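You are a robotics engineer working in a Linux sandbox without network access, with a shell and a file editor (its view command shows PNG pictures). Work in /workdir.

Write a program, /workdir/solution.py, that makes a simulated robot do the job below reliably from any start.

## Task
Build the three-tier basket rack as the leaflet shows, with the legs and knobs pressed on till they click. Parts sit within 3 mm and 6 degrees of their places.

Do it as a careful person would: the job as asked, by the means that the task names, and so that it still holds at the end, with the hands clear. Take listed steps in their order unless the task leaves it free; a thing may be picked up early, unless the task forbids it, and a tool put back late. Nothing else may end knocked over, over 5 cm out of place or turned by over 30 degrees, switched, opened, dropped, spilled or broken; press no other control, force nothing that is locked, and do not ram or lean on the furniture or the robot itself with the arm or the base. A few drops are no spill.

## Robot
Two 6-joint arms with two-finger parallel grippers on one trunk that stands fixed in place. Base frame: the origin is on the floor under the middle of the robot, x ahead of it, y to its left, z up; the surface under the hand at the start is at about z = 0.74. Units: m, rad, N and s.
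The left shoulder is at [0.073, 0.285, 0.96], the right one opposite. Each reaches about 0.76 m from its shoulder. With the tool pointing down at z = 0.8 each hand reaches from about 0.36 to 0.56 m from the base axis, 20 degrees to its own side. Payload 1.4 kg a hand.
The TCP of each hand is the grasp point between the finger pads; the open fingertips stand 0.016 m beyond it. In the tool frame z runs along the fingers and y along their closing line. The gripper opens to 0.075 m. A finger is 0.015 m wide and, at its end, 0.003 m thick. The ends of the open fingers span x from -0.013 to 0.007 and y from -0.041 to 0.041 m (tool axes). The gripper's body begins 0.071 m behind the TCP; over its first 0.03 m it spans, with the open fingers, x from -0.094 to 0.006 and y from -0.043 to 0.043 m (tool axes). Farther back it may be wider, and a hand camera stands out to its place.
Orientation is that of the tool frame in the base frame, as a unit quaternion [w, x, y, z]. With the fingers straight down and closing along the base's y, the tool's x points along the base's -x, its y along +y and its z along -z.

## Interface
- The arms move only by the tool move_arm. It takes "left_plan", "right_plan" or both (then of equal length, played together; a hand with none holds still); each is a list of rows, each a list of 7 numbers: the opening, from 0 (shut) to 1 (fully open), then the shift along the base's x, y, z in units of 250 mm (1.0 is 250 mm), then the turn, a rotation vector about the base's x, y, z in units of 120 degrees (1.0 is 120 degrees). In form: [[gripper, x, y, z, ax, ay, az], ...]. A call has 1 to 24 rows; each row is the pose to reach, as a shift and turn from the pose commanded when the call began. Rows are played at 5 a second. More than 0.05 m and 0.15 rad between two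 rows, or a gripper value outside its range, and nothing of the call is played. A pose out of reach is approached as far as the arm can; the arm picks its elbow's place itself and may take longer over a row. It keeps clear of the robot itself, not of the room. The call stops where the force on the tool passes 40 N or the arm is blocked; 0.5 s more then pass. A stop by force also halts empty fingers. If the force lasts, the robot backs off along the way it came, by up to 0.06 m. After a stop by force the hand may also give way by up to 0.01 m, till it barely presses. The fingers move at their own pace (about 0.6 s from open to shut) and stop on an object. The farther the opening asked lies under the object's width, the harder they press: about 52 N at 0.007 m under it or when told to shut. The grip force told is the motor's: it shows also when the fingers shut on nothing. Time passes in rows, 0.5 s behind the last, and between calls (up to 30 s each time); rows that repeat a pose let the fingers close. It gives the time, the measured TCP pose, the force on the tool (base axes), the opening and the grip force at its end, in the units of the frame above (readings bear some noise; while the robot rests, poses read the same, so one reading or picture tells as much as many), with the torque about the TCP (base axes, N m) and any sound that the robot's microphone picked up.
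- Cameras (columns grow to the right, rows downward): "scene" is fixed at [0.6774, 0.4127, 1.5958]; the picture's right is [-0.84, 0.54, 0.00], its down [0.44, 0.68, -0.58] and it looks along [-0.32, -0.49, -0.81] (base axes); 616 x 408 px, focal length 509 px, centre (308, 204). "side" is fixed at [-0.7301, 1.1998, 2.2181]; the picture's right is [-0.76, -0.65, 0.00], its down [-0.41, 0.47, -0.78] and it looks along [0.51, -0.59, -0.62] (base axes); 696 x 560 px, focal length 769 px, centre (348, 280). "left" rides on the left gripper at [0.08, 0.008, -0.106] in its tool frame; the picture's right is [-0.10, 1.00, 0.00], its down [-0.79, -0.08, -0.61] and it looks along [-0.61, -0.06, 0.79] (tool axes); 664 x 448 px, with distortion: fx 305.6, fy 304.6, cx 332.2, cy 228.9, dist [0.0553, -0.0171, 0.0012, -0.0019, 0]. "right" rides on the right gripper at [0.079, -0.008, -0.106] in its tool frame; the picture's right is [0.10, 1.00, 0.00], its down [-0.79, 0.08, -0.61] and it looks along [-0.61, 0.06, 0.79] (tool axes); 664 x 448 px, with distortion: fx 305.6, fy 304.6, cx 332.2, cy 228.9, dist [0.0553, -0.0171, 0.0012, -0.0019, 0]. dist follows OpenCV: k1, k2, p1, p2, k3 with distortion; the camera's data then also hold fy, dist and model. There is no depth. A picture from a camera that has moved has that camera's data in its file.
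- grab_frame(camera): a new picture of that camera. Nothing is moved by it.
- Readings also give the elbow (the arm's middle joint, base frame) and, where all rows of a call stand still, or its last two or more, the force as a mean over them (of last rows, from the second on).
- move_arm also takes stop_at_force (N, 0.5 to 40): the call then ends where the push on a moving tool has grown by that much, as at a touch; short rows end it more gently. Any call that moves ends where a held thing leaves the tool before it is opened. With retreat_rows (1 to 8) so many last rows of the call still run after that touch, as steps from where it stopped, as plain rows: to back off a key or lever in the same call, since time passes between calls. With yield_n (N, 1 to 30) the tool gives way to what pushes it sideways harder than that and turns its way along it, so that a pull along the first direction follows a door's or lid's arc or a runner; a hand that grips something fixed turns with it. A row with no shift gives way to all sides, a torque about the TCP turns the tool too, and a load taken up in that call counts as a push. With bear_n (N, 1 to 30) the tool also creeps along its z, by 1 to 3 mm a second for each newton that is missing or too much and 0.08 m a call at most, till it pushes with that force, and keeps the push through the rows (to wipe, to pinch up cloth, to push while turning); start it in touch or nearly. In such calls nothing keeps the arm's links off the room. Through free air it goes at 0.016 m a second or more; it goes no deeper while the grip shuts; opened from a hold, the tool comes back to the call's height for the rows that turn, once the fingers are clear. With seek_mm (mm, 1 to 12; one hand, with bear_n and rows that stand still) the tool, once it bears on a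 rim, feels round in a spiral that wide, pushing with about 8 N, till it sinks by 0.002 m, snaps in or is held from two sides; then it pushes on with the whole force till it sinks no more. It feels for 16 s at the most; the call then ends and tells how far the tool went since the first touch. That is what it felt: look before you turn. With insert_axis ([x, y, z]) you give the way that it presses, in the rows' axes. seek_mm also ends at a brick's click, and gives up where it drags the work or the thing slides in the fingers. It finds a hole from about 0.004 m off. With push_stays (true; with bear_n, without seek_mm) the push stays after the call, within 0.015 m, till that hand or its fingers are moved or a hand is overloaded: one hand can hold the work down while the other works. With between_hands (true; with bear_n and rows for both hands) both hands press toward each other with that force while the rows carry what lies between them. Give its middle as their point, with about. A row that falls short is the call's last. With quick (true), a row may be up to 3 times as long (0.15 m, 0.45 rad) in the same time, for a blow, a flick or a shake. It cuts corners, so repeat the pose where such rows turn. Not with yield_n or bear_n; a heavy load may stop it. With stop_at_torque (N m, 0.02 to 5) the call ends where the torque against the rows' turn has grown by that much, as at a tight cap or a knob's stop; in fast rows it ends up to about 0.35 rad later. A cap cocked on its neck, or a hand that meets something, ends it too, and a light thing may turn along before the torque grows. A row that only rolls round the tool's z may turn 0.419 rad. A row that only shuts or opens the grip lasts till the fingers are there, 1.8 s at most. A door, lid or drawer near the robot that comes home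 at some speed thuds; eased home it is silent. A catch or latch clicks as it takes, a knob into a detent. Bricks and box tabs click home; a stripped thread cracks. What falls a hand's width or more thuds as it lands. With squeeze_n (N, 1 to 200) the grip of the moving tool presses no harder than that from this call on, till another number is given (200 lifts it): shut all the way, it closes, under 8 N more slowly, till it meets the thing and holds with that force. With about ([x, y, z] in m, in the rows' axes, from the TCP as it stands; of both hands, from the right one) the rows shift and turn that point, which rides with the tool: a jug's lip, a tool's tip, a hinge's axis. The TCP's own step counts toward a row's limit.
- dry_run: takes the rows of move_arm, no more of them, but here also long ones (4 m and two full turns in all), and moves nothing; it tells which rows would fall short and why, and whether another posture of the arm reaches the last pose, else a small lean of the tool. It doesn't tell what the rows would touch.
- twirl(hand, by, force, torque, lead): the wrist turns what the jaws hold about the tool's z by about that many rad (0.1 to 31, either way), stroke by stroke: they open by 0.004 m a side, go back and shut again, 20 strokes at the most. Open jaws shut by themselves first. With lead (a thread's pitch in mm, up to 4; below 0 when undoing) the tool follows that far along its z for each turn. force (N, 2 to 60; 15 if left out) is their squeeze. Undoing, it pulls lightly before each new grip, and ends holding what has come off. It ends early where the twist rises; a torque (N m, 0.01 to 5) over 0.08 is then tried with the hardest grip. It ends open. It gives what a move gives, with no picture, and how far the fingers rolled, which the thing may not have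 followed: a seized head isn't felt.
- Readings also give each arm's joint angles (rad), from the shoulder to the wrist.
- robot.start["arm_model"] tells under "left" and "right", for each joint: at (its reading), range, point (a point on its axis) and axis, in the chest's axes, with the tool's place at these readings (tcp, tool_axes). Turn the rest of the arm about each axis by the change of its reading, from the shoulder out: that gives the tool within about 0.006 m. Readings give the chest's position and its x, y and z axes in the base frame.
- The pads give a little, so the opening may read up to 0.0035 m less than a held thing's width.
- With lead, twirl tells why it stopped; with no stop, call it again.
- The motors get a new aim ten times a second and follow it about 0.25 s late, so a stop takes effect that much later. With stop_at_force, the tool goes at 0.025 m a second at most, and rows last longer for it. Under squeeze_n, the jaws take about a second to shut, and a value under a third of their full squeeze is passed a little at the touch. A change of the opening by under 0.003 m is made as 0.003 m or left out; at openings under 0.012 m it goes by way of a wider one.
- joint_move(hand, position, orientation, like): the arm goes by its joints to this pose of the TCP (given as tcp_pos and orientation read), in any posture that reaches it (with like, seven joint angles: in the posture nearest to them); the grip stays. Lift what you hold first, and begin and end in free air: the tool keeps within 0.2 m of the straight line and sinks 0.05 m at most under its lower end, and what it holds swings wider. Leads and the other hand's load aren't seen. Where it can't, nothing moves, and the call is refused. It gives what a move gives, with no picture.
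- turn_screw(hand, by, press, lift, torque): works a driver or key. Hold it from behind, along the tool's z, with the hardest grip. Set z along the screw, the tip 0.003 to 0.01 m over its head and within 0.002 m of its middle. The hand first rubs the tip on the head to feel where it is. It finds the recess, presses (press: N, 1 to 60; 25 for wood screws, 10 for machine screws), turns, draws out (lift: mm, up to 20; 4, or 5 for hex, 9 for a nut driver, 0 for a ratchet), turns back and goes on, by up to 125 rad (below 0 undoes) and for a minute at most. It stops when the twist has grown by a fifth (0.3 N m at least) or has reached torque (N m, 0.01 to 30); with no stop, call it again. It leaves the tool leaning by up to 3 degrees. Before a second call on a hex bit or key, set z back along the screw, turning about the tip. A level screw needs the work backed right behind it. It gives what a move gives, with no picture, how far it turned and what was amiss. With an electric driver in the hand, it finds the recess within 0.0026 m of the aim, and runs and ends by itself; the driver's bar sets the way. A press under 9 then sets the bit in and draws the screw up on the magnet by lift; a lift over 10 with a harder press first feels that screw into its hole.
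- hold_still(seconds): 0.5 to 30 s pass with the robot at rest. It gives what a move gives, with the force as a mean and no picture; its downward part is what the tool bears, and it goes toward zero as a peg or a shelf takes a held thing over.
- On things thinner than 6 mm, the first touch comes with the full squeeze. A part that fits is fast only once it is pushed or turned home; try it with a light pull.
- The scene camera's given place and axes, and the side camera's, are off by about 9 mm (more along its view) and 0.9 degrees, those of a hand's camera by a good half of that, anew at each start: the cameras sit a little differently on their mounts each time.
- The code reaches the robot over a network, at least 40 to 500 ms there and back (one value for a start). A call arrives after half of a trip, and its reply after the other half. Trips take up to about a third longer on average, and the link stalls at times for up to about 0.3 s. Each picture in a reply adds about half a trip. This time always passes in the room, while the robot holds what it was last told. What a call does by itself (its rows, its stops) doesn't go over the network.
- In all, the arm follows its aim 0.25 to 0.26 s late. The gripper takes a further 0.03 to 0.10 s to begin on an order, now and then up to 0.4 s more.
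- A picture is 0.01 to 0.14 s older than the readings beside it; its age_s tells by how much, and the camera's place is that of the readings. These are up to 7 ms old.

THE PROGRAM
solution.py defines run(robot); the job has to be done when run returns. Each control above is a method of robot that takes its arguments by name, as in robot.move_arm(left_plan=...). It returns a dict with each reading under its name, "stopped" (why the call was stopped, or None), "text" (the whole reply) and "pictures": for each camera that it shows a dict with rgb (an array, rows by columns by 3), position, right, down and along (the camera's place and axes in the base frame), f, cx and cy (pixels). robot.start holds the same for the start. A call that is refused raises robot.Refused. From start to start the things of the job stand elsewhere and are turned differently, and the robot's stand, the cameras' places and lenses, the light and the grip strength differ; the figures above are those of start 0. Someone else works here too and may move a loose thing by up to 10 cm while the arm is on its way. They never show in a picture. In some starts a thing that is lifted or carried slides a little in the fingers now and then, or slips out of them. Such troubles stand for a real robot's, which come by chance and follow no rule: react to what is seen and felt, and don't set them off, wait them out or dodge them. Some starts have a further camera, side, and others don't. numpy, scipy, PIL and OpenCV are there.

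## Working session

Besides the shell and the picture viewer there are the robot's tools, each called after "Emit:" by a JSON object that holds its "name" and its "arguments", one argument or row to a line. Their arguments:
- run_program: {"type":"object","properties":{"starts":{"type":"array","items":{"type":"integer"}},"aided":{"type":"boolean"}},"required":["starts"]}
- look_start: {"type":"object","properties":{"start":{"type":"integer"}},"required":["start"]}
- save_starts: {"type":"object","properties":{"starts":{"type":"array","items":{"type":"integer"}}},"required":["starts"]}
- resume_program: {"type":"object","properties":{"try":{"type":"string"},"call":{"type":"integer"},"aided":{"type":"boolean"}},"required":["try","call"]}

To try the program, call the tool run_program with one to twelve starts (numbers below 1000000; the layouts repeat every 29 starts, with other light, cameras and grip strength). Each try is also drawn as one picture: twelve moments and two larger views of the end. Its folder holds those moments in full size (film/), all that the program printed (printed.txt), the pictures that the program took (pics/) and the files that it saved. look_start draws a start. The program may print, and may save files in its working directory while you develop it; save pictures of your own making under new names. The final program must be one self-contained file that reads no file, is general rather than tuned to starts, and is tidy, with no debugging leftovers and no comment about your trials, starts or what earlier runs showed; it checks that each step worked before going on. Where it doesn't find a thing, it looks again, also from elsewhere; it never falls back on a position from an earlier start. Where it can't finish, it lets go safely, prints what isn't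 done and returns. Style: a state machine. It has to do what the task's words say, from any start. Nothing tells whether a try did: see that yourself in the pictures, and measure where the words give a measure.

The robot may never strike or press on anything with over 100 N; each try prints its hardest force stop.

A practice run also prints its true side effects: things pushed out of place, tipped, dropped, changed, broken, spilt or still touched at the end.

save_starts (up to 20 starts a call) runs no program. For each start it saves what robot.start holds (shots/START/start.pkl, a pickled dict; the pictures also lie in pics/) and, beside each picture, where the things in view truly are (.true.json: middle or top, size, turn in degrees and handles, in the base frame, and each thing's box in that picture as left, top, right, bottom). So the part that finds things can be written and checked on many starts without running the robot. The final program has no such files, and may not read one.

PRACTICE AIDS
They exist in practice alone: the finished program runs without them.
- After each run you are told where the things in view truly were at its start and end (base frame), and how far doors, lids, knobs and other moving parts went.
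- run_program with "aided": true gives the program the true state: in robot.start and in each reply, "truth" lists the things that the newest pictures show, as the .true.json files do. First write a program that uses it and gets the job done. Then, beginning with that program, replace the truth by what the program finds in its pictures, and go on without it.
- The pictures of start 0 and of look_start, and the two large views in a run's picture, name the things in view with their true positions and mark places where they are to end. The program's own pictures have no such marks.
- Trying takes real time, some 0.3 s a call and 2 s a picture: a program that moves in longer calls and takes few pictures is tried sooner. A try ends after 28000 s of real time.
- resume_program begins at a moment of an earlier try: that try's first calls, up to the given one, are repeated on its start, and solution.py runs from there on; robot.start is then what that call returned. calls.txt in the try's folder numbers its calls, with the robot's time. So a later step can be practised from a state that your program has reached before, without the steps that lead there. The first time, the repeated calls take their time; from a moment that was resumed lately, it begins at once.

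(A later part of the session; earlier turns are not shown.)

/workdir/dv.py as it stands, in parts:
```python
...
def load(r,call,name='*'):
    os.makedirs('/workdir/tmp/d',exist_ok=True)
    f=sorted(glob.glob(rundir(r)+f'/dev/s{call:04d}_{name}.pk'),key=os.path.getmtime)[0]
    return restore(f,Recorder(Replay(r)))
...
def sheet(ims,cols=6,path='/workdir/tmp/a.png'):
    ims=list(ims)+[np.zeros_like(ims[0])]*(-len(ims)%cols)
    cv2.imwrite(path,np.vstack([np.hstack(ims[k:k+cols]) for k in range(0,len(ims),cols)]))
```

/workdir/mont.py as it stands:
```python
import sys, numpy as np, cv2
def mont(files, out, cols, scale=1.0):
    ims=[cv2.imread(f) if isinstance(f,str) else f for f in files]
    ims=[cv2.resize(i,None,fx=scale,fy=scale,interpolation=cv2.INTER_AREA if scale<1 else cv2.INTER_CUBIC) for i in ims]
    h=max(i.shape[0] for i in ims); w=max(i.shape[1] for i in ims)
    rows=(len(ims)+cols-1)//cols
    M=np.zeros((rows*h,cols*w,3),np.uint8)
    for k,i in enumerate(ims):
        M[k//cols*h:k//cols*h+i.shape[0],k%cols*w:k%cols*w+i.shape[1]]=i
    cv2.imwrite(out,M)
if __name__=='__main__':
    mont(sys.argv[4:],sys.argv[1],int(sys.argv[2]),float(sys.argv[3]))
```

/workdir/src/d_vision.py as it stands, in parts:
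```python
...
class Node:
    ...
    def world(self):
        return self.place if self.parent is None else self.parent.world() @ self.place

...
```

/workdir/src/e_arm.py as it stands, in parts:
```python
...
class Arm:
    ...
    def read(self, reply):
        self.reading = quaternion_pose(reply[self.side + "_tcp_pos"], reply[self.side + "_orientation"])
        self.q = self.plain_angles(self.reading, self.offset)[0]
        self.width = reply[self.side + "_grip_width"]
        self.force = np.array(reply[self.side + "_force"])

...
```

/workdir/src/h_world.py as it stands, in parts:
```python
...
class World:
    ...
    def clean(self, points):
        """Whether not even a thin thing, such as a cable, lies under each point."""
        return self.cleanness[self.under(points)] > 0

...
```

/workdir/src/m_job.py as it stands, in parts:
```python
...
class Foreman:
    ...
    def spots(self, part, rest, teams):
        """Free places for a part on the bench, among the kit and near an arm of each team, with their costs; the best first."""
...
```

View /workdir/tmp/a.png

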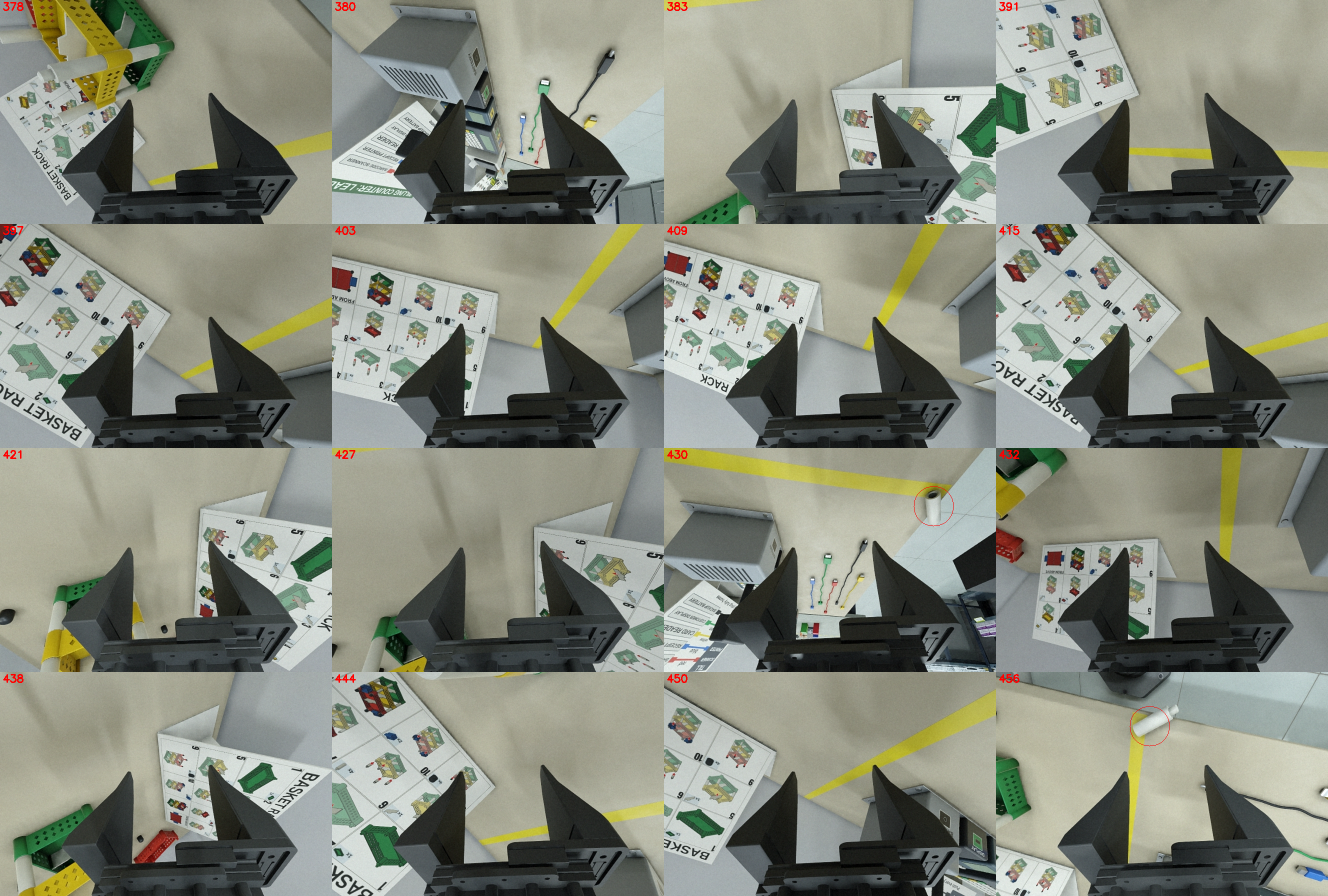

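```bash
cd /workdir; grep -n "missing" runs/031_start142/log.txt | head -20 | cut -c1-100; awk -F'[][ ]' '$2>=55 && $2<=82' runs/031_start125/log.txt | grep -v STATE | cut -c1-200 | sed 's/array//g'; cat > tmp/t.py <<'E'
exec(open('dv.py').read())
r='031_start142'
job,st=load(r,375,'decide')
S=job.scout; i=S.unseen*np.where(job.world.clean(S.spots),0.2,1)
for arm in job.rig.arms:
    w=i*(np.linalg.norm(S.spots-arm.foot,axis=1)<0.76); o=np.argsort(-w)[:12]; print(w.sum(),[(tuple((S.spots[k,:2]*100).round().astype(int).tolist()),round(float(w[k]),2)) for k in o])
k=np.linalg.norm(S.spots[:,:2]-[.242,.356],axis=1).argmin(); print(S.spots[k],S.unseen[k],i[k])
ims=[cv2.imread(f)[0:450,250:750] for f in sorted(glob.glob('runs/031_start125/dev/v00[5-7]*'))[-7:]]
sheet(ims,4)
E
python3 tmp/t.py
```

```text
26:[41 124s 30c] missing [('leg', 'white')]
29:[43 130s 30c] missing [('leg', 'white')]
32:[45 135s 31c] missing [('leg', 'white')]
329:[291 780s 110c] missing [('leg', 'white')]
332:[294 789s 112c] missing [('leg', 'white')]
335:[296 796s 114c] missing [('leg', 'white')]
338:[299 806s 116c] missing [('leg', 'white')]
341:[302 817s 117c] missing [('leg', 'white')]
344:[305 827s 118c] missing [('leg', 'white')]
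347:[307 833s 119c] missing [('leg', 'white')]
350:[309 840s 120c] missing [('leg', 'white')]
353:[312 849s 123c] missing [('leg', 'white')]
421:[375 1020s 139c] missing [('leg', 'white')]
424:[378 1029s 141c] missing [('leg', 'white')]
427:[380 1036s 143c] missing [('leg', 'white')]
430:[383 1047s 144c] missing [('leg', 'white')]
433:[387 1059s 146c] missing [('leg', 'white')]
436:[391 1072s 146c] missing [('leg', 'white')]
439:[394 1081s 147c] missing [('leg', 'white')]
442:[397 1090s 149c] missing [('leg', 'white')]
[55 134s 35c] focus leg shown 1.00 score 0.99 edges 0.97 [1.63 1.38 0.   0.   0.   0.19] [-0.   -0.   -0.33 -0.09  0.01 -0.  ]
[55 134s 37c] aside leg 9.765999177637523
[55 134s 37c] PLAN white leg r c2.2 at[613. -27. 757.] tilt36 ->  spot r c2.3 at[ 467. -456.  757.] tilt36 grasp [ 7.  0. 62.] [-0.81  0.   -0.59]
[58 145s 37c] focus leg shown 1.00 score 0.69 edges 0.88 [ 5.28  3.38  0.   -0.   -0.   -0.15] [ 0.   -0.   -0.08  0.04  0.38  0.  ]
[58 145s 37c] restance [ 5.3   3.54  0.    0.    0.   -0.15]
[59 148s 37c] at grasp [ 4.66  2.64  9.91  0.63 -1.06  0.1 ]
[60 150s 37c] closed 18.2 20.0
[63 158s 38c]   sag [-0.27  3.26  6.87 -1.45 -0.23 -3.73] miss [-2.13  0.39 -1.9 ]
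[64 158s 38c]   held leg shown 0.72 score 0.63 edges 0.58 [  7.17   0.07 -13.32   0.04  17.26   0.08]
[64 158s 38c]   turned shown 0.62 score 0.59 edges 0.50
[64 158s 38c] PRINT the leg has slid in the fingers
[64 158s 39c] aside leg inf
[64 158s 39c] PLAN white leg r c0.0 at[ 464. -460.  784.] tilt37 ->  spot r c0.5 at[ 330. -207.  785.] tilt36 grasp [15. -1. 45.] [-0.58  0.   -0.81]
[66 168s 39c]   sag [-0.54  2.93 -3.11 -2.15 -2.36  2.21] miss [ 1.06  1.07 -0.92]
[67 168s 40c]   held leg shown 0.67 score 0.62 edges 0.74 [-9.89 -0.16  8.06  0.16 -5.01 -0.04]
[67 168s 40c]   turned shown 0.64 score 0.50 edges 0.65
[67 168s 40c] PRINT the leg has slid in the fingers
[67 168s 41c] aside leg 7.346994639988761
[67 168s 41c] PLAN white leg r c0.0 at[ 331. -206.  804.] tilt35 ->  spot r c0.8 at[368. 166. 763.] tilt49 grasp [13.  0. 58.] [-0.65  0.   -0.76]
[69 177s 41c]   sag [-1.41  3.55  4.96 -3.74 -0.47 -1.73] miss [ 0.24 -1.26 -1.17]
[70 177s 41c]   held leg shown 0.91 score 0.27 edges 0.66 [-5.32  0.67 12.11 -0.47 13.    0.28]
[70 177s 41c]   turned shown 0.91 score 0.13 edges 0.25
[70 177s 41c] PRINT the leg has slid in the fingers
[70 177s 42c] aside leg 2.645119102501567
[70 177s 42c] PLAN white leg r c0.0 at[368. 165. 782.] tilt49 ->  spot r c0.4 at[328.  85. 811.] tilt28 grasp [14. -1. 71.] [-0.46 -0.   -0.89]
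[72 187s 42c]   sag [ 3.77  6.08  2.52  2.77  2.27 -0.41] miss [-2.33 -0.11 -2.52]
[73 187s 42c]   held leg shown 0.91 score 0.84 edges 0.73 [-0.44 -0.12  1.1   0.09 -0.6  -0.06]
[73 187s 43c]   turned shown 0.89 score 0.82 edges 0.70
[75 190s 43c] laid [ 0.77  0.75 -0.47 -0.13 -0.51  0.  ]
[78 193s 43c] focus leg shown 1.00 score 0.40 edges 0.40 [-3.34 -0.58  0.   -0.    0.    0.  ] [-0.    0.   -0.34  0.54 -0.3   0.  ]
[78 193s 44c] PRINT the leg can't be made out where it was
[78 193s 44c] missing [('leg', 'white')]
[80 198s 45c] site [ 0.44 -0.06] 90.0
[80 198s 47c] aside cup 4.494006639771059
[80 198s 47c] PLAN blue cup l c0.2 at[325. -39. 768.] tilt0 ->  spot l c0.2 at[444. 225. 768.] tilt0 grasp [ 0. -4. 28.] [ 0.  0. -1.]
20.39831019954174 [((48, 18), 0.51), ((72, 14), 0.51), ((74, 16), 0.46), ((40, 4), 0.35), ((72, 16), 0.35), ((52, -8), 0.26), ((54, 16), 0.2), ((50, -8), 0.2), ((46, 20), 0.19), ((52, 16), 0.17), ((52, -10), 0.15), ((48, -8), 0.14)]
15.439002216759848 [((48, 18), 0.51), ((40, 4), 0.35), ((52, -8), 0.26), ((54, 16), 0.2), ((50, -8), 0.2), ((46, 20), 0.19), ((52, 16), 0.17), ((52, -10), 0.15), ((48, -8), 0.14), ((42, 4), 0.14), ((42, 6), 0.13), ((42, 2), 0.13)]
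[0.24 0.36 0.74] 0.01717570848565888 0.01717570848565888
```

View /workdir/tmp/a.png

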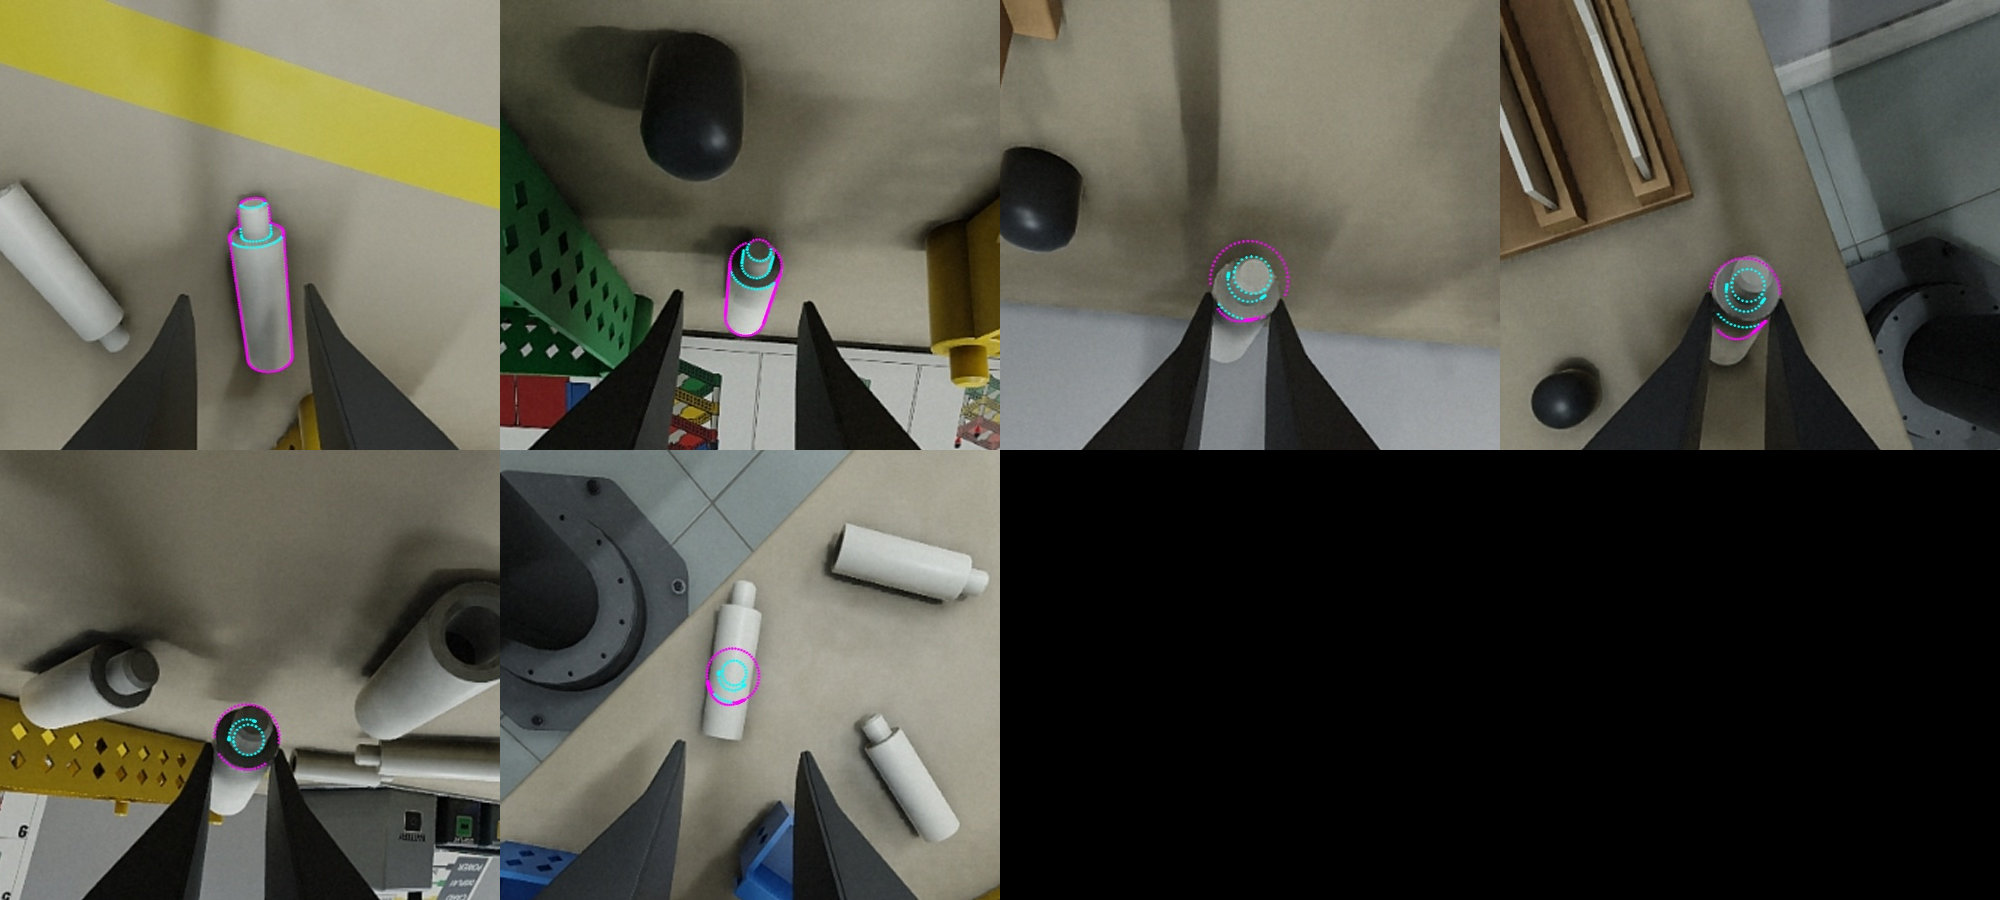

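```bash
cd /workdir; ls; wc -l src/*; cat build.py; cat src/z_dev.py
```

```text
armdata.pkl
armdata2.pkl
build.py
cal5.py
d1.py
d2.py
d3.py
d4.py
d5.py
dimfit.py
dv.py
e1.py
e2.py
e3.py
e4.py
e5.py
e6.py
e7.py
ed.py
legt.py
lg.sh
mont.py
mounts.pkl
old
old_x
pics
pl.sh
plan29.py
runs
shots
sim.py
snap.sh
snaps
solution.py
sp.sh
src
start0
sv.py
t1.py
t10.py
t11.py
t12.py
t13.py
t14.py
t15.py
t16.py
t17.py
t18.py
t2.py
t20.py
t21.py
t22.py
t23.py
t24.py
t3.py
t30.py
t31.py
t32.py
t33.py
t34.py
t35.py
t36.py
t37.py
t38.py
t4.py
t40.py
t5.py
t6.py
t7.py
t8.py
t9.py
tmp
   119 src/a_geom.py
   147 src/b_shape.py
   140 src/c_parts.py
   307 src/d_vision.py
   211 src/e_arm.py
   124 src/f_kinds.py
   234 src/g_find.py
   126 src/h_world.py
   326 src/i_plan.py
   214 src/j_rig.py
   253 src/k_scout.py
   418 src/l_hands.py
   510 src/m_job.py
   183 src/z_dev.py
  3312 total
import glob,sys,re
args=sys.argv[1:]
src=''.join(open(f).read() for f in sorted(glob.glob('/workdir/src/[a-w]_*.py')))
if args and args[0]=='final':
    import ast
    drop=set()
    for n in ast.walk(ast.parse(src)):
        if isinstance(n,ast.Expr) and isinstance(n.value,ast.Call) and getattr(n.value.func,'id','') in('log','show','describe','checkpoint'):
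            drop|=set(range(n.lineno,n.end_lineno+1))
    src=''.join(l for k,l in enumerate(src.splitlines(True),1) if k not in drop and not l.rstrip().endswith('# DEV'))
    src=re.sub(r'\n{4,}','\n\n\n',src)
else:
    resume=None
    if args: resume=sorted(glob.glob(f'/workdir/runs/{args[0]}*/dev/s{int(args[1]):04d}_*.pk'),key=lambda f:__import__('os').path.getmtime(f))[0]
    src+=open('/workdir/src/z_dev.py').read()+f'\nRESUME={resume!r}\nRESUME_STATE={(args[2] if len(args)>2 else None)!r}\n'
    for f in sorted(glob.glob('/workdir/src/x_*.py')): src+=open(f).read()
    print(resume)
compile(src,'solution.py','exec')
open('/workdir/solution.py','w').write(src)


# ---------------------------------------------------------------- DEV
import pickle, gzip, os, time, sys, traceback, glob
np.set_printoptions(precision=2, suppress=True, linewidth=170)
S6 = np.array([1e3] * 3 + [57.3] * 3)
DEV = dict(calls=0, t0=time.time(), log=None, replies=[], simt=0.0, shown=0)


def log(*a):
    line = f"[{DEV['calls']} {DEV['simt']:.0f}s {time.process_time():.0f}c] " + " ".join(str(x) for x in a)
    if DEV["log"]:
        DEV["log"].write(line + "\n"); DEV["log"].flush()
    else:
        print(line)


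def describe(plan):
    def one(s):
        return f"{s.arm.side[0]} c{s.cost:.1f} at{s.tool[:3,3]*1e3//1} tilt{angle_between(-EZ,s.tool[:3,2])/DEG:.0f}"
    g = plan.take.grasp
    if isinstance(plan.take, Drag):
        return log("PLAN DRAG", plan.take.at.colour, one(plan.take), plan.take.shift * 1e3 // 1)
    if not plan.put:
        t = plan.take
        return log("PLAN RAKE", t.at.kind.name, t.at.middle()[:2] * 1e3 // 1, one(t), f"roll{t.q[5]/DEG:.0f} pull{np.linalg.norm(t.tools[2]-t.tools[1])*1e3:.0f} beyond{np.linalg.norm((apply(t.tool,EZ*.014)-t.at.middle())[:2])*1e3:.0f}")
    log("PLAN", plan.take.at.colour, plan.take.at.kind.name, one(plan.take), "->", "pass " + one(plan.give) + " " + one(plan.receive) + " ->" if plan.give else "",
        "SEAT" if plan.put.at.parent else "spot", one(plan.put), "grasp", g.tool[:3, 3] * 1e3 // 1, g.tool[:3, 2])


def drawn(v, bodies, s=1.5, others=()):
    im = cv2.resize(v.rgb[..., ::-1].astype(np.uint8), None, fx=s, fy=s, interpolation=cv2.INTER_CUBIC)
    for b in bodies:
        P, u, n, o = v.outline(b, list(bodies) + list(others))
        for p, k in zip(u, o):
            cv2.circle(im, (int(((p[0] + .5) * s - .5) * 16), int(((p[1] + .5) * s - .5) * 16)), 11, (255, 0, 255) if k else (255, 255, 0), -1, cv2.LINE_AA, 4)
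    return im


def show(view, bodies, others=()):
    if DEV.get("dir"):
        DEV["shown"] += 1
        cv2.imwrite(f"{DEV['dir']}/v{DEV['calls']:04d}_{DEV['shown']}.jpg", drawn(view, bodies, 1.5, others))


def constants():
    out = {"TRUNK": TRUNK, "PALM": PALM}
    for k in (BASKET, DIVIDER, LEG, KNOB, CUP, HOLDER):
        out["K" + k.name] = k; out["S" + k.name] = k.shape
    return out


class Saver(pickle.Pickler):
    def persistent_id(self, obj):
        if isinstance(obj, Recorder): return "robot"
        if isinstance(obj, type) and obj.__module__ == Node.__module__: return "T" + obj.__name__
        if isinstance(obj, Grasp):
            for k in (BASKET, DIVIDER, LEG, KNOB, CUP):
                if any(obj is g for g in k.grasps): return ("G", k.name, obj.tool.tobytes(), obj.width)
        if isinstance(obj, (Kind, Shape)):
            return next(n for n, c in constants().items() if c is obj)
        return None


class Loader(pickle.Unpickler):
    def persistent_load(self, pid):
        if pid == "robot": return self.robot
        if isinstance(pid, tuple):
            tool = np.frombuffer(pid[2]).reshape(4, 4).copy()
            return next((g for g in constants()["K" + pid[1]].grasps if np.allclose(g.tool, tool, atol=1e-6)), Grasp(tool, pid[3], 0))
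        if pid[0] == "T" and pid != "TRUNK": return globals()[pid[1:]]
        return constants()[pid]


def checkpoint(job, state):
    log("STATE", state.__name__)
    if DEV.get("dir"):
        field, job.world.field = job.world.field, None
        pairs, job.mover.planner.pairs = job.mover.planner.pairs, {}
        with gzip.open(f"{DEV['dir']}/s{DEV['calls']:04d}_{state.__name__}.pk", "wb", 1) as f:
            Saver(f).dump((job, state.__name__, RANDOM.bit_generator.state, DEV["calls"]))
        job.world.field, job.mover.planner.pairs = field, pairs


def restore(path, robot):
    loader = Loader(gzip.open(path)); loader.robot = robot
    job, name, RANDOM.bit_generator.state, DEV["calls"] = loader.load()
    for k, v in dict(dragged=0, stuck=[], reserved=[], costs={}, waiting=[]).items(): job.foreman.__dict__.setdefault(k, v)
    for p in job.world.bodies(): p.__dict__.setdefault('moves', 0)
    for s in sum(job.foreman.steps, []): s.__dict__.setdefault('drop', 0.0); s.__dict__.setdefault('guide', None if s.kind is BASKET else s.parent)
    return job, getattr(job, name)


class Recorder:
    def __init__(self, robot):
        self.robot, self.start = robot, robot.start
        self.Refused = getattr(robot, "Refused", Exception)

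    def __getattr__(self, name):
        def call(**kw):
            DEV["calls"] += 1
            reply = getattr(self.robot, name)(**kw)
            DEV["simt"] = reply.get("time", DEV["simt"])
            if DEV.get("dir"):
                with open(f"{DEV['dir']}/replies.pk", "ab") as f:
                    light = dict(reply, pictures={c: dict(p, rgb=cv2.imencode(".png", p["rgb"], [cv2.IMWRITE_PNG_COMPRESSION, 1])[1]) for c, p in (reply.get("pictures") or {}).items()})
                    pickle.dump((DEV["calls"], name, kw, light), f)
            if name != "grab_frame":
                odd = [l for l in reply["text"].split("\n") if l.strip() and not l.startswith(("left_", "right_", "time", "chest", "left joints", "right joints", "stops so far"))]
                if odd: log("  TEXT", " | ".join(odd)[:400])
            return reply
        return call


FORCE_DRAGS = False


def force_drags(stages):
    plain, stages = Foreman.plan, list(stages)

    def plan(self):
        k = next(k for k, step in enumerate(self.steps) if any(not seat.part for seat in step))
        if k in stages:
            stages.remove(k)
            top = max((b for b in self.world.parts if b.built and b.kind is BASKET), key=lambda b: b.middle()[2])
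            takes, here = self.takes(top), self.site.place
            for _ in range(40):
                shift = np.array([RANDOM.uniform(max(self.world.near + 0.082, 0.41), 0.47), RANDOM.uniform(-0.09, 0.05), here[2, 3]]) - here[:3, 3]
                drags = self.planner.drags(takes, shift, 0, []) if np.linalg.norm(shift) > 0.03 else []
                if drags:
                    self.dragged = 0
                    return Plan(drags[0])
            log("no forced drag", k, len(takes))
        return plain(self)
    Foreman.plan = plan


FORCE_DIVIDER = True


def force_divider(mode):
    plain, left = Foreman.bring, [2]

    def bring(self, takes):
        seat = self.step()[0]
        if seat.kind is DIVIDER and seat.parent.colour == "red" and left[0] and takes and not takes[0].arm.held:
            left[0] -= 1
            takes = [take for take in takes if take.at in self.supply()]
            if mode == 1:
                plan = self.planner.connect(DIVIDER, [t for t in takes if abs(t.grasp.tool[0, 3]) > 0.028], self.puts(seat, []), [], False)
            else:
                plan = self.planner.connect(DIVIDER, takes, [p for p in self.puts(seat, []) if p.arm is not takes[0].arm], [])
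            log("forced divider", mode, bool(plan))
            if plan:
                return plan
        return plain(self, takes)
    Foreman.bring = bring


def run(robot):
    if FORCE_DIVIDER and int(abs(robot.start["right_tcp_pos"][0]) * 1e4) % 3:
        force_divider(int(abs(robot.start["right_tcp_pos"][0]) * 1e4) % 3)
    if FORCE_DRAGS and int(abs(robot.start["right_tcp_pos"][0]) * 1e4) % 2:
        force_drags(np.random.default_rng(int(abs(robot.start["right_tcp_pos"][1]) * 1e4)).choice(np.arange(1, 10), 4, False))
    os.makedirs("dev", exist_ok=True)
    DEV["dir"] = "dev"; DEV["log"] = open("log.txt", "w")
    rec = Recorder(robot)
    pickle.dump(robot.start, open("dev/start.pk", "wb"))
    global print
    say = print
    print = lambda *a: (log("PRINT", *a), say(*a))
    try:
        if RESUME:
            job, state = restore(RESUME, rec)
            state = getattr(job, RESUME_STATE) if RESUME_STATE else state
        else:
            job = Job(rec); state = job.survey
        job.run(state)
    except SystemExit:
        pass
    except Exception:
        log(traceback.format_exc()); say(traceback.format_exc()[-600:])
    say("calls", DEV["calls"], "sim", DEV["simt"], "cpu", round(time.process_time()), "real", round(time.time() - DEV["t0"]))
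```

```bash
cd /workdir; cat src/j_rig.py
```

```text
# ---------------------------------------------------------------- talking to the robot

SHAKE = np.array([9, 25, -22, 24, 16, 14]) * 1e-3


class Trouble(Exception):
    """A step didn't go as planned."""

    def __init__(self, text, arm=None, thing=None):
        super().__init__(text)
        self.arm, self.thing = arm, thing


class Lost(Trouble):
    """The rack isn't where it was."""


class Stopped(Trouble):
    """A move ended early."""


class Slipped(Trouble):
    """A part has left the fingers."""


class Rig:
    """The two arms and the cameras. The joints are springs with friction, so the motors are told to aim beyond where
    a joint should go, and are shaken to rest where it must be exact."""

    def __init__(self, robot):
        self.robot = robot
        self.arms = [Arm(side, robot.start) for side in ("left", "right")]
        self.cameras = {}
        self.tables = {}
        self.clicks = 0
        for arm, other in zip(self.arms, self.arms[::-1]):
            arm.other = other
            picture = robot.start["pictures"][arm.side]
            view = View(picture, inv(arm.reading) @ camera_pose(picture), arm.node)
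            Fit([view], {view: [4.5 * MM] * 3 + [0.006] * 3}, arm.fingers(), reach=30)
            arm.mount = view.place

    def play(self, arm, aims, opening=None):
        """Have the motors aim at these angles, one after the other. With the elbow nearly straight, the joints' own
        friction reads as a great force, so a stop there is believed only when it comes again and again."""
        arm.opening, stops = min(arm.opening if opening is None else opening, OPEN), 0
        rows = self.rows(arm, np.clip(aims, arm.limits[:, 0] + 0.015, arm.limits[:, 1] - 0.015))
        while rows:
            start = arm.commanded(arm.aim)
            steps = [gap(tool, start) for tool in arm.commanded(np.array(rows[:24]))]
            steps = list(itertools.takewhile(lambda step: np.linalg.norm(step[3:]) < 2.0, steps))
            plan = [[float(x) for x in (arm.opening / OPEN, *step[:3] / 0.25, *step[3:] / (120 * DEG))] for step in steps]
            try:
                reply = self.robot.move_arm(**{arm.side + "_plan": plan})
            except self.robot.Refused as refusal:
                raise Trouble(f"a move was refused: {refusal}")
            short = re.search(r"(?:stopped in row|out of reach)\D*(\d+)", reply["text"])
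            played = min(max(int(short[1]), 1), len(plan)) if short else len(plan)
            arm.aim, rows = rows[played - 1], rows[played - bool(reply["stopped"]):]
            self.hear(reply)
            if reply["stopped"] or short:
                arm.aim, arm.adrift = arm.q, True
                rows = self.rows(arm, rows)
            self.feel()
            stops += bool(reply["stopped"])
            if reply["stopped"] and (arm.q[2] > 0.45 or stops > 2):
                raise Stopped(f"the {arm.side} arm was stopped: {reply['stopped']}")

    @staticmethod
    def rows(arm, aims):
        """These aims, with more between them wherever a step would be too long for a row."""
        rows, ahead = [arm.aim], list(aims)[::-1]
        while ahead:
            step = gap(arm.commanded(ahead[-1]), arm.commanded(rows[-1]))
            if np.linalg.norm(step[:3]) < 0.048 and np.linalg.norm(step[3:]) < 0.145:
                rows.append(ahead.pop())
            else:
                ahead.append((rows[-1] + ahead[-1]) / 2)
        return rows[1:]

    def feel(self):
        """Check that each hand still has what it took."""
        for arm in self.arms:
            if arm.held and arm.width < 0.4 * arm.grasp.width:
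                part, arm.held, arm.sag = arm.held, None, SAG
                raise Slipped(f"the {part.kind.name} has slipped out of the {arm.side} hand", arm, part)

    def hear(self, reply):
        for arm in self.arms:
            arm.read(reply)
            arm.update()
        self.clicks += sum(str(reply.get("heard")).count(sound) for sound in ("click", "snap"))

    @staticmethod
    def paced(arm, corners):
        """Angles along a path of corners, as far apart as the rows may be, with a soft start and end."""
        path = [corners[0]]
        for a, b in zip(corners, corners[1:]):
            tools = arm.commanded(np.linspace(a, b, 7))
            steps = np.array([gap(*pair) for pair in zip(tools, tools[1:])])
            rows = 6 * max(np.linalg.norm(steps[:, :3], axis=1).max() / 0.04, np.linalg.norm(steps[:, 3:], axis=1).max() / 0.13)
            path += list(np.linspace(a, b, int(rows) + 2)[1:])
        if length_of(path[-2:]) > 0.035:
            path.insert(-1, 0.3 * path[-2] + 0.7 * path[-1])
        if length_of(path[:2]) > 0.035 and arm.held:
            path.insert(1, 0.7 * path[0] + 0.3 * path[1])

    def draw(self, arm, path, opening, shake):
        """Draw the joints along a path against their friction; with shake, end by shaking them to rest."""
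        aims, lead = [], np.zeros(6)
        for q, step in zip(path[1:], np.diff(path, axis=0)):
            way = np.clip(step / 0.003, -1, 1)
            lead = way + (1 - np.abs(way)) * lead
            aims.append(q + lead * arm.friction(q))
        swing = SHAKE + arm.friction(path[-1]) - FRICTION
        aims += [path[-1] + swing * size * (-1) ** k for k, size in enumerate(np.arange(shake, 0.01, -0.125))]
        self.play(arm, np.array(aims + [path[-1]] * (shake > 0)) - arm.sag, opening)

    def move(self, arm, corners, opening=None, shake=0.0):
        """Go along a path of corners. If the arm is stopped, it goes back a little along the way it came."""
        path = self.paced(arm, [arm.q] + list(corners))
        try:
            self.draw(arm, path, opening, shake)
        except Stopped:
            reached = np.linalg.norm((path - arm.q) * LEVERS, axis=1).argmin()
            way = [q for q in path[:reached + 1][::-1] if length_of([q, arm.q]) < 0.15]
            self.draw(arm, self.paced(arm, [arm.q] + way + [arm.q] * (not way)), None, 0.5)
            raise
        if shake >= 1:  # DEV
            log("  sag", (arm.q - arm.aim) * 1e3, "miss", arm.jacobian(arm.q)[:3] @ (arm.q - path[-1]) * 1e3)

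    def steady(self, arm, q):
        """After a stop the motors' aim is known only roughly. Learn it from where the arm rests when it has been shaken;
        that is exact only with a bent elbow and a light load."""
        for _ in range(3):
            self.move(arm, [q], shake=1.0)
            if size_of(gap(arm.commanded(arm.q - arm.sag), arm.commanded(arm.aim))) < 3 * MM:
                arm.adrift = arm.q[2] < 0.5 or bool(arm.held and arm.held.kind is BASKET)
                return
            arm.aim = arm.q - arm.sag

    def push(self, arm, q, point, force, shake=0.0):
        """From these angles, push with a force at a point of the held part and ease off."""
        lean = arm.pushing(q, point, force)
        shares = [(0.3, 0), (0.65, 0), (1, 1), (1, -1), (1, 0.7), (1, -0.4), (0.5, 0), (0.2, 0), (0.04, 0), (0.04, 0)]
        self.play(arm, [q - arm.sag + lean * share + SHAKE * shake * size for share, size in shares])

    def grip(self, arm, opening):
        self.play(arm, [arm.aim] * 2, opening)

    def picture(self, camera):
        return self.robot.grab_frame(camera=camera)["pictures"][camera]

    def toned(self, view, camera):
        colour = view.table_colour()
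        if colour is not None:
            self.tables[camera] = colour.astype(np.float32)
        view.table = self.tables.get(camera, view.table)
        return view

    def look(self, arm):
        """A picture from a hand's camera, with the arms left out, but for the other's fingers if they hold something."""
        view = View(self.picture(arm.side), arm.mount, arm.node)
        view.cover(arm.gripper() + ([] if arm.other.held else arm.other.gripper()), 2)
        centres, radii = arm.other.balls(arm.other.q, arm.other.width)
        view.cover_balls(centres[radii > 0.02], radii[radii > 0.02])
        return self.toned(view, arm.side)

    def overlook(self, camera):
        """A picture from a fixed camera, with the arms left out."""
        picture = self.picture(camera)
        view = View(picture, self.cameras.setdefault(camera, camera_pose(picture)))
        for arm in self.arms:
            centres, radii = arm.balls(arm.q, arm.width)
            view.cover_balls(centres, radii + 0.015)
        return self.toned(view, camera)


class Mover:
    """Moves an arm through free air, with the other one out of its way."""

    def __init__(self, rig, planner):
        self.rig, self.planner = rig, planner

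    def reach(self, arm, q, opening=None, skip=(), shake=0.0):
        """Go to these angles by any free way, and say whether there was one."""
        if not arm.other.held and q is not arm.parking:
            self.park(arm.other)
        corners = self.planner.route(arm, q, arm.width if opening is None else max(opening, arm.width), skip)
        if corners:
            self.rig.move(arm, corners[1:], opening, shake)
            if arm.adrift and shake > 0.7:
                self.rig.steady(arm, q)
        return bool(corners)

    def travel(self, arm, q, opening=None, skip=(), shake=0.0):
        if not self.reach(arm, q, opening, skip, shake):
            raise Trouble(f"the {arm.side} arm finds no free way")

    def park(self, arm):
        if length_of([arm.q, arm.parking]) > 0.08:
            self.travel(arm, arm.parking)

    def glide(self, arm, *tools, shake=0.0, step=10 * MM):
        """Take the tool in straight lines through poses nearby."""
        path = []
        for start, end in zip((arm.node.place,) + tools, tools):
            way = gap(end, start)
            count = int(np.linalg.norm(way * [1, 1, 1, 0.1, 0.1, 0.1]) / step) + 1
            path += [arm.angles(nudge(start, way * (k + 1) / count)) for k in range(count)]
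        self.rig.move(arm, path, shake=shake)
```

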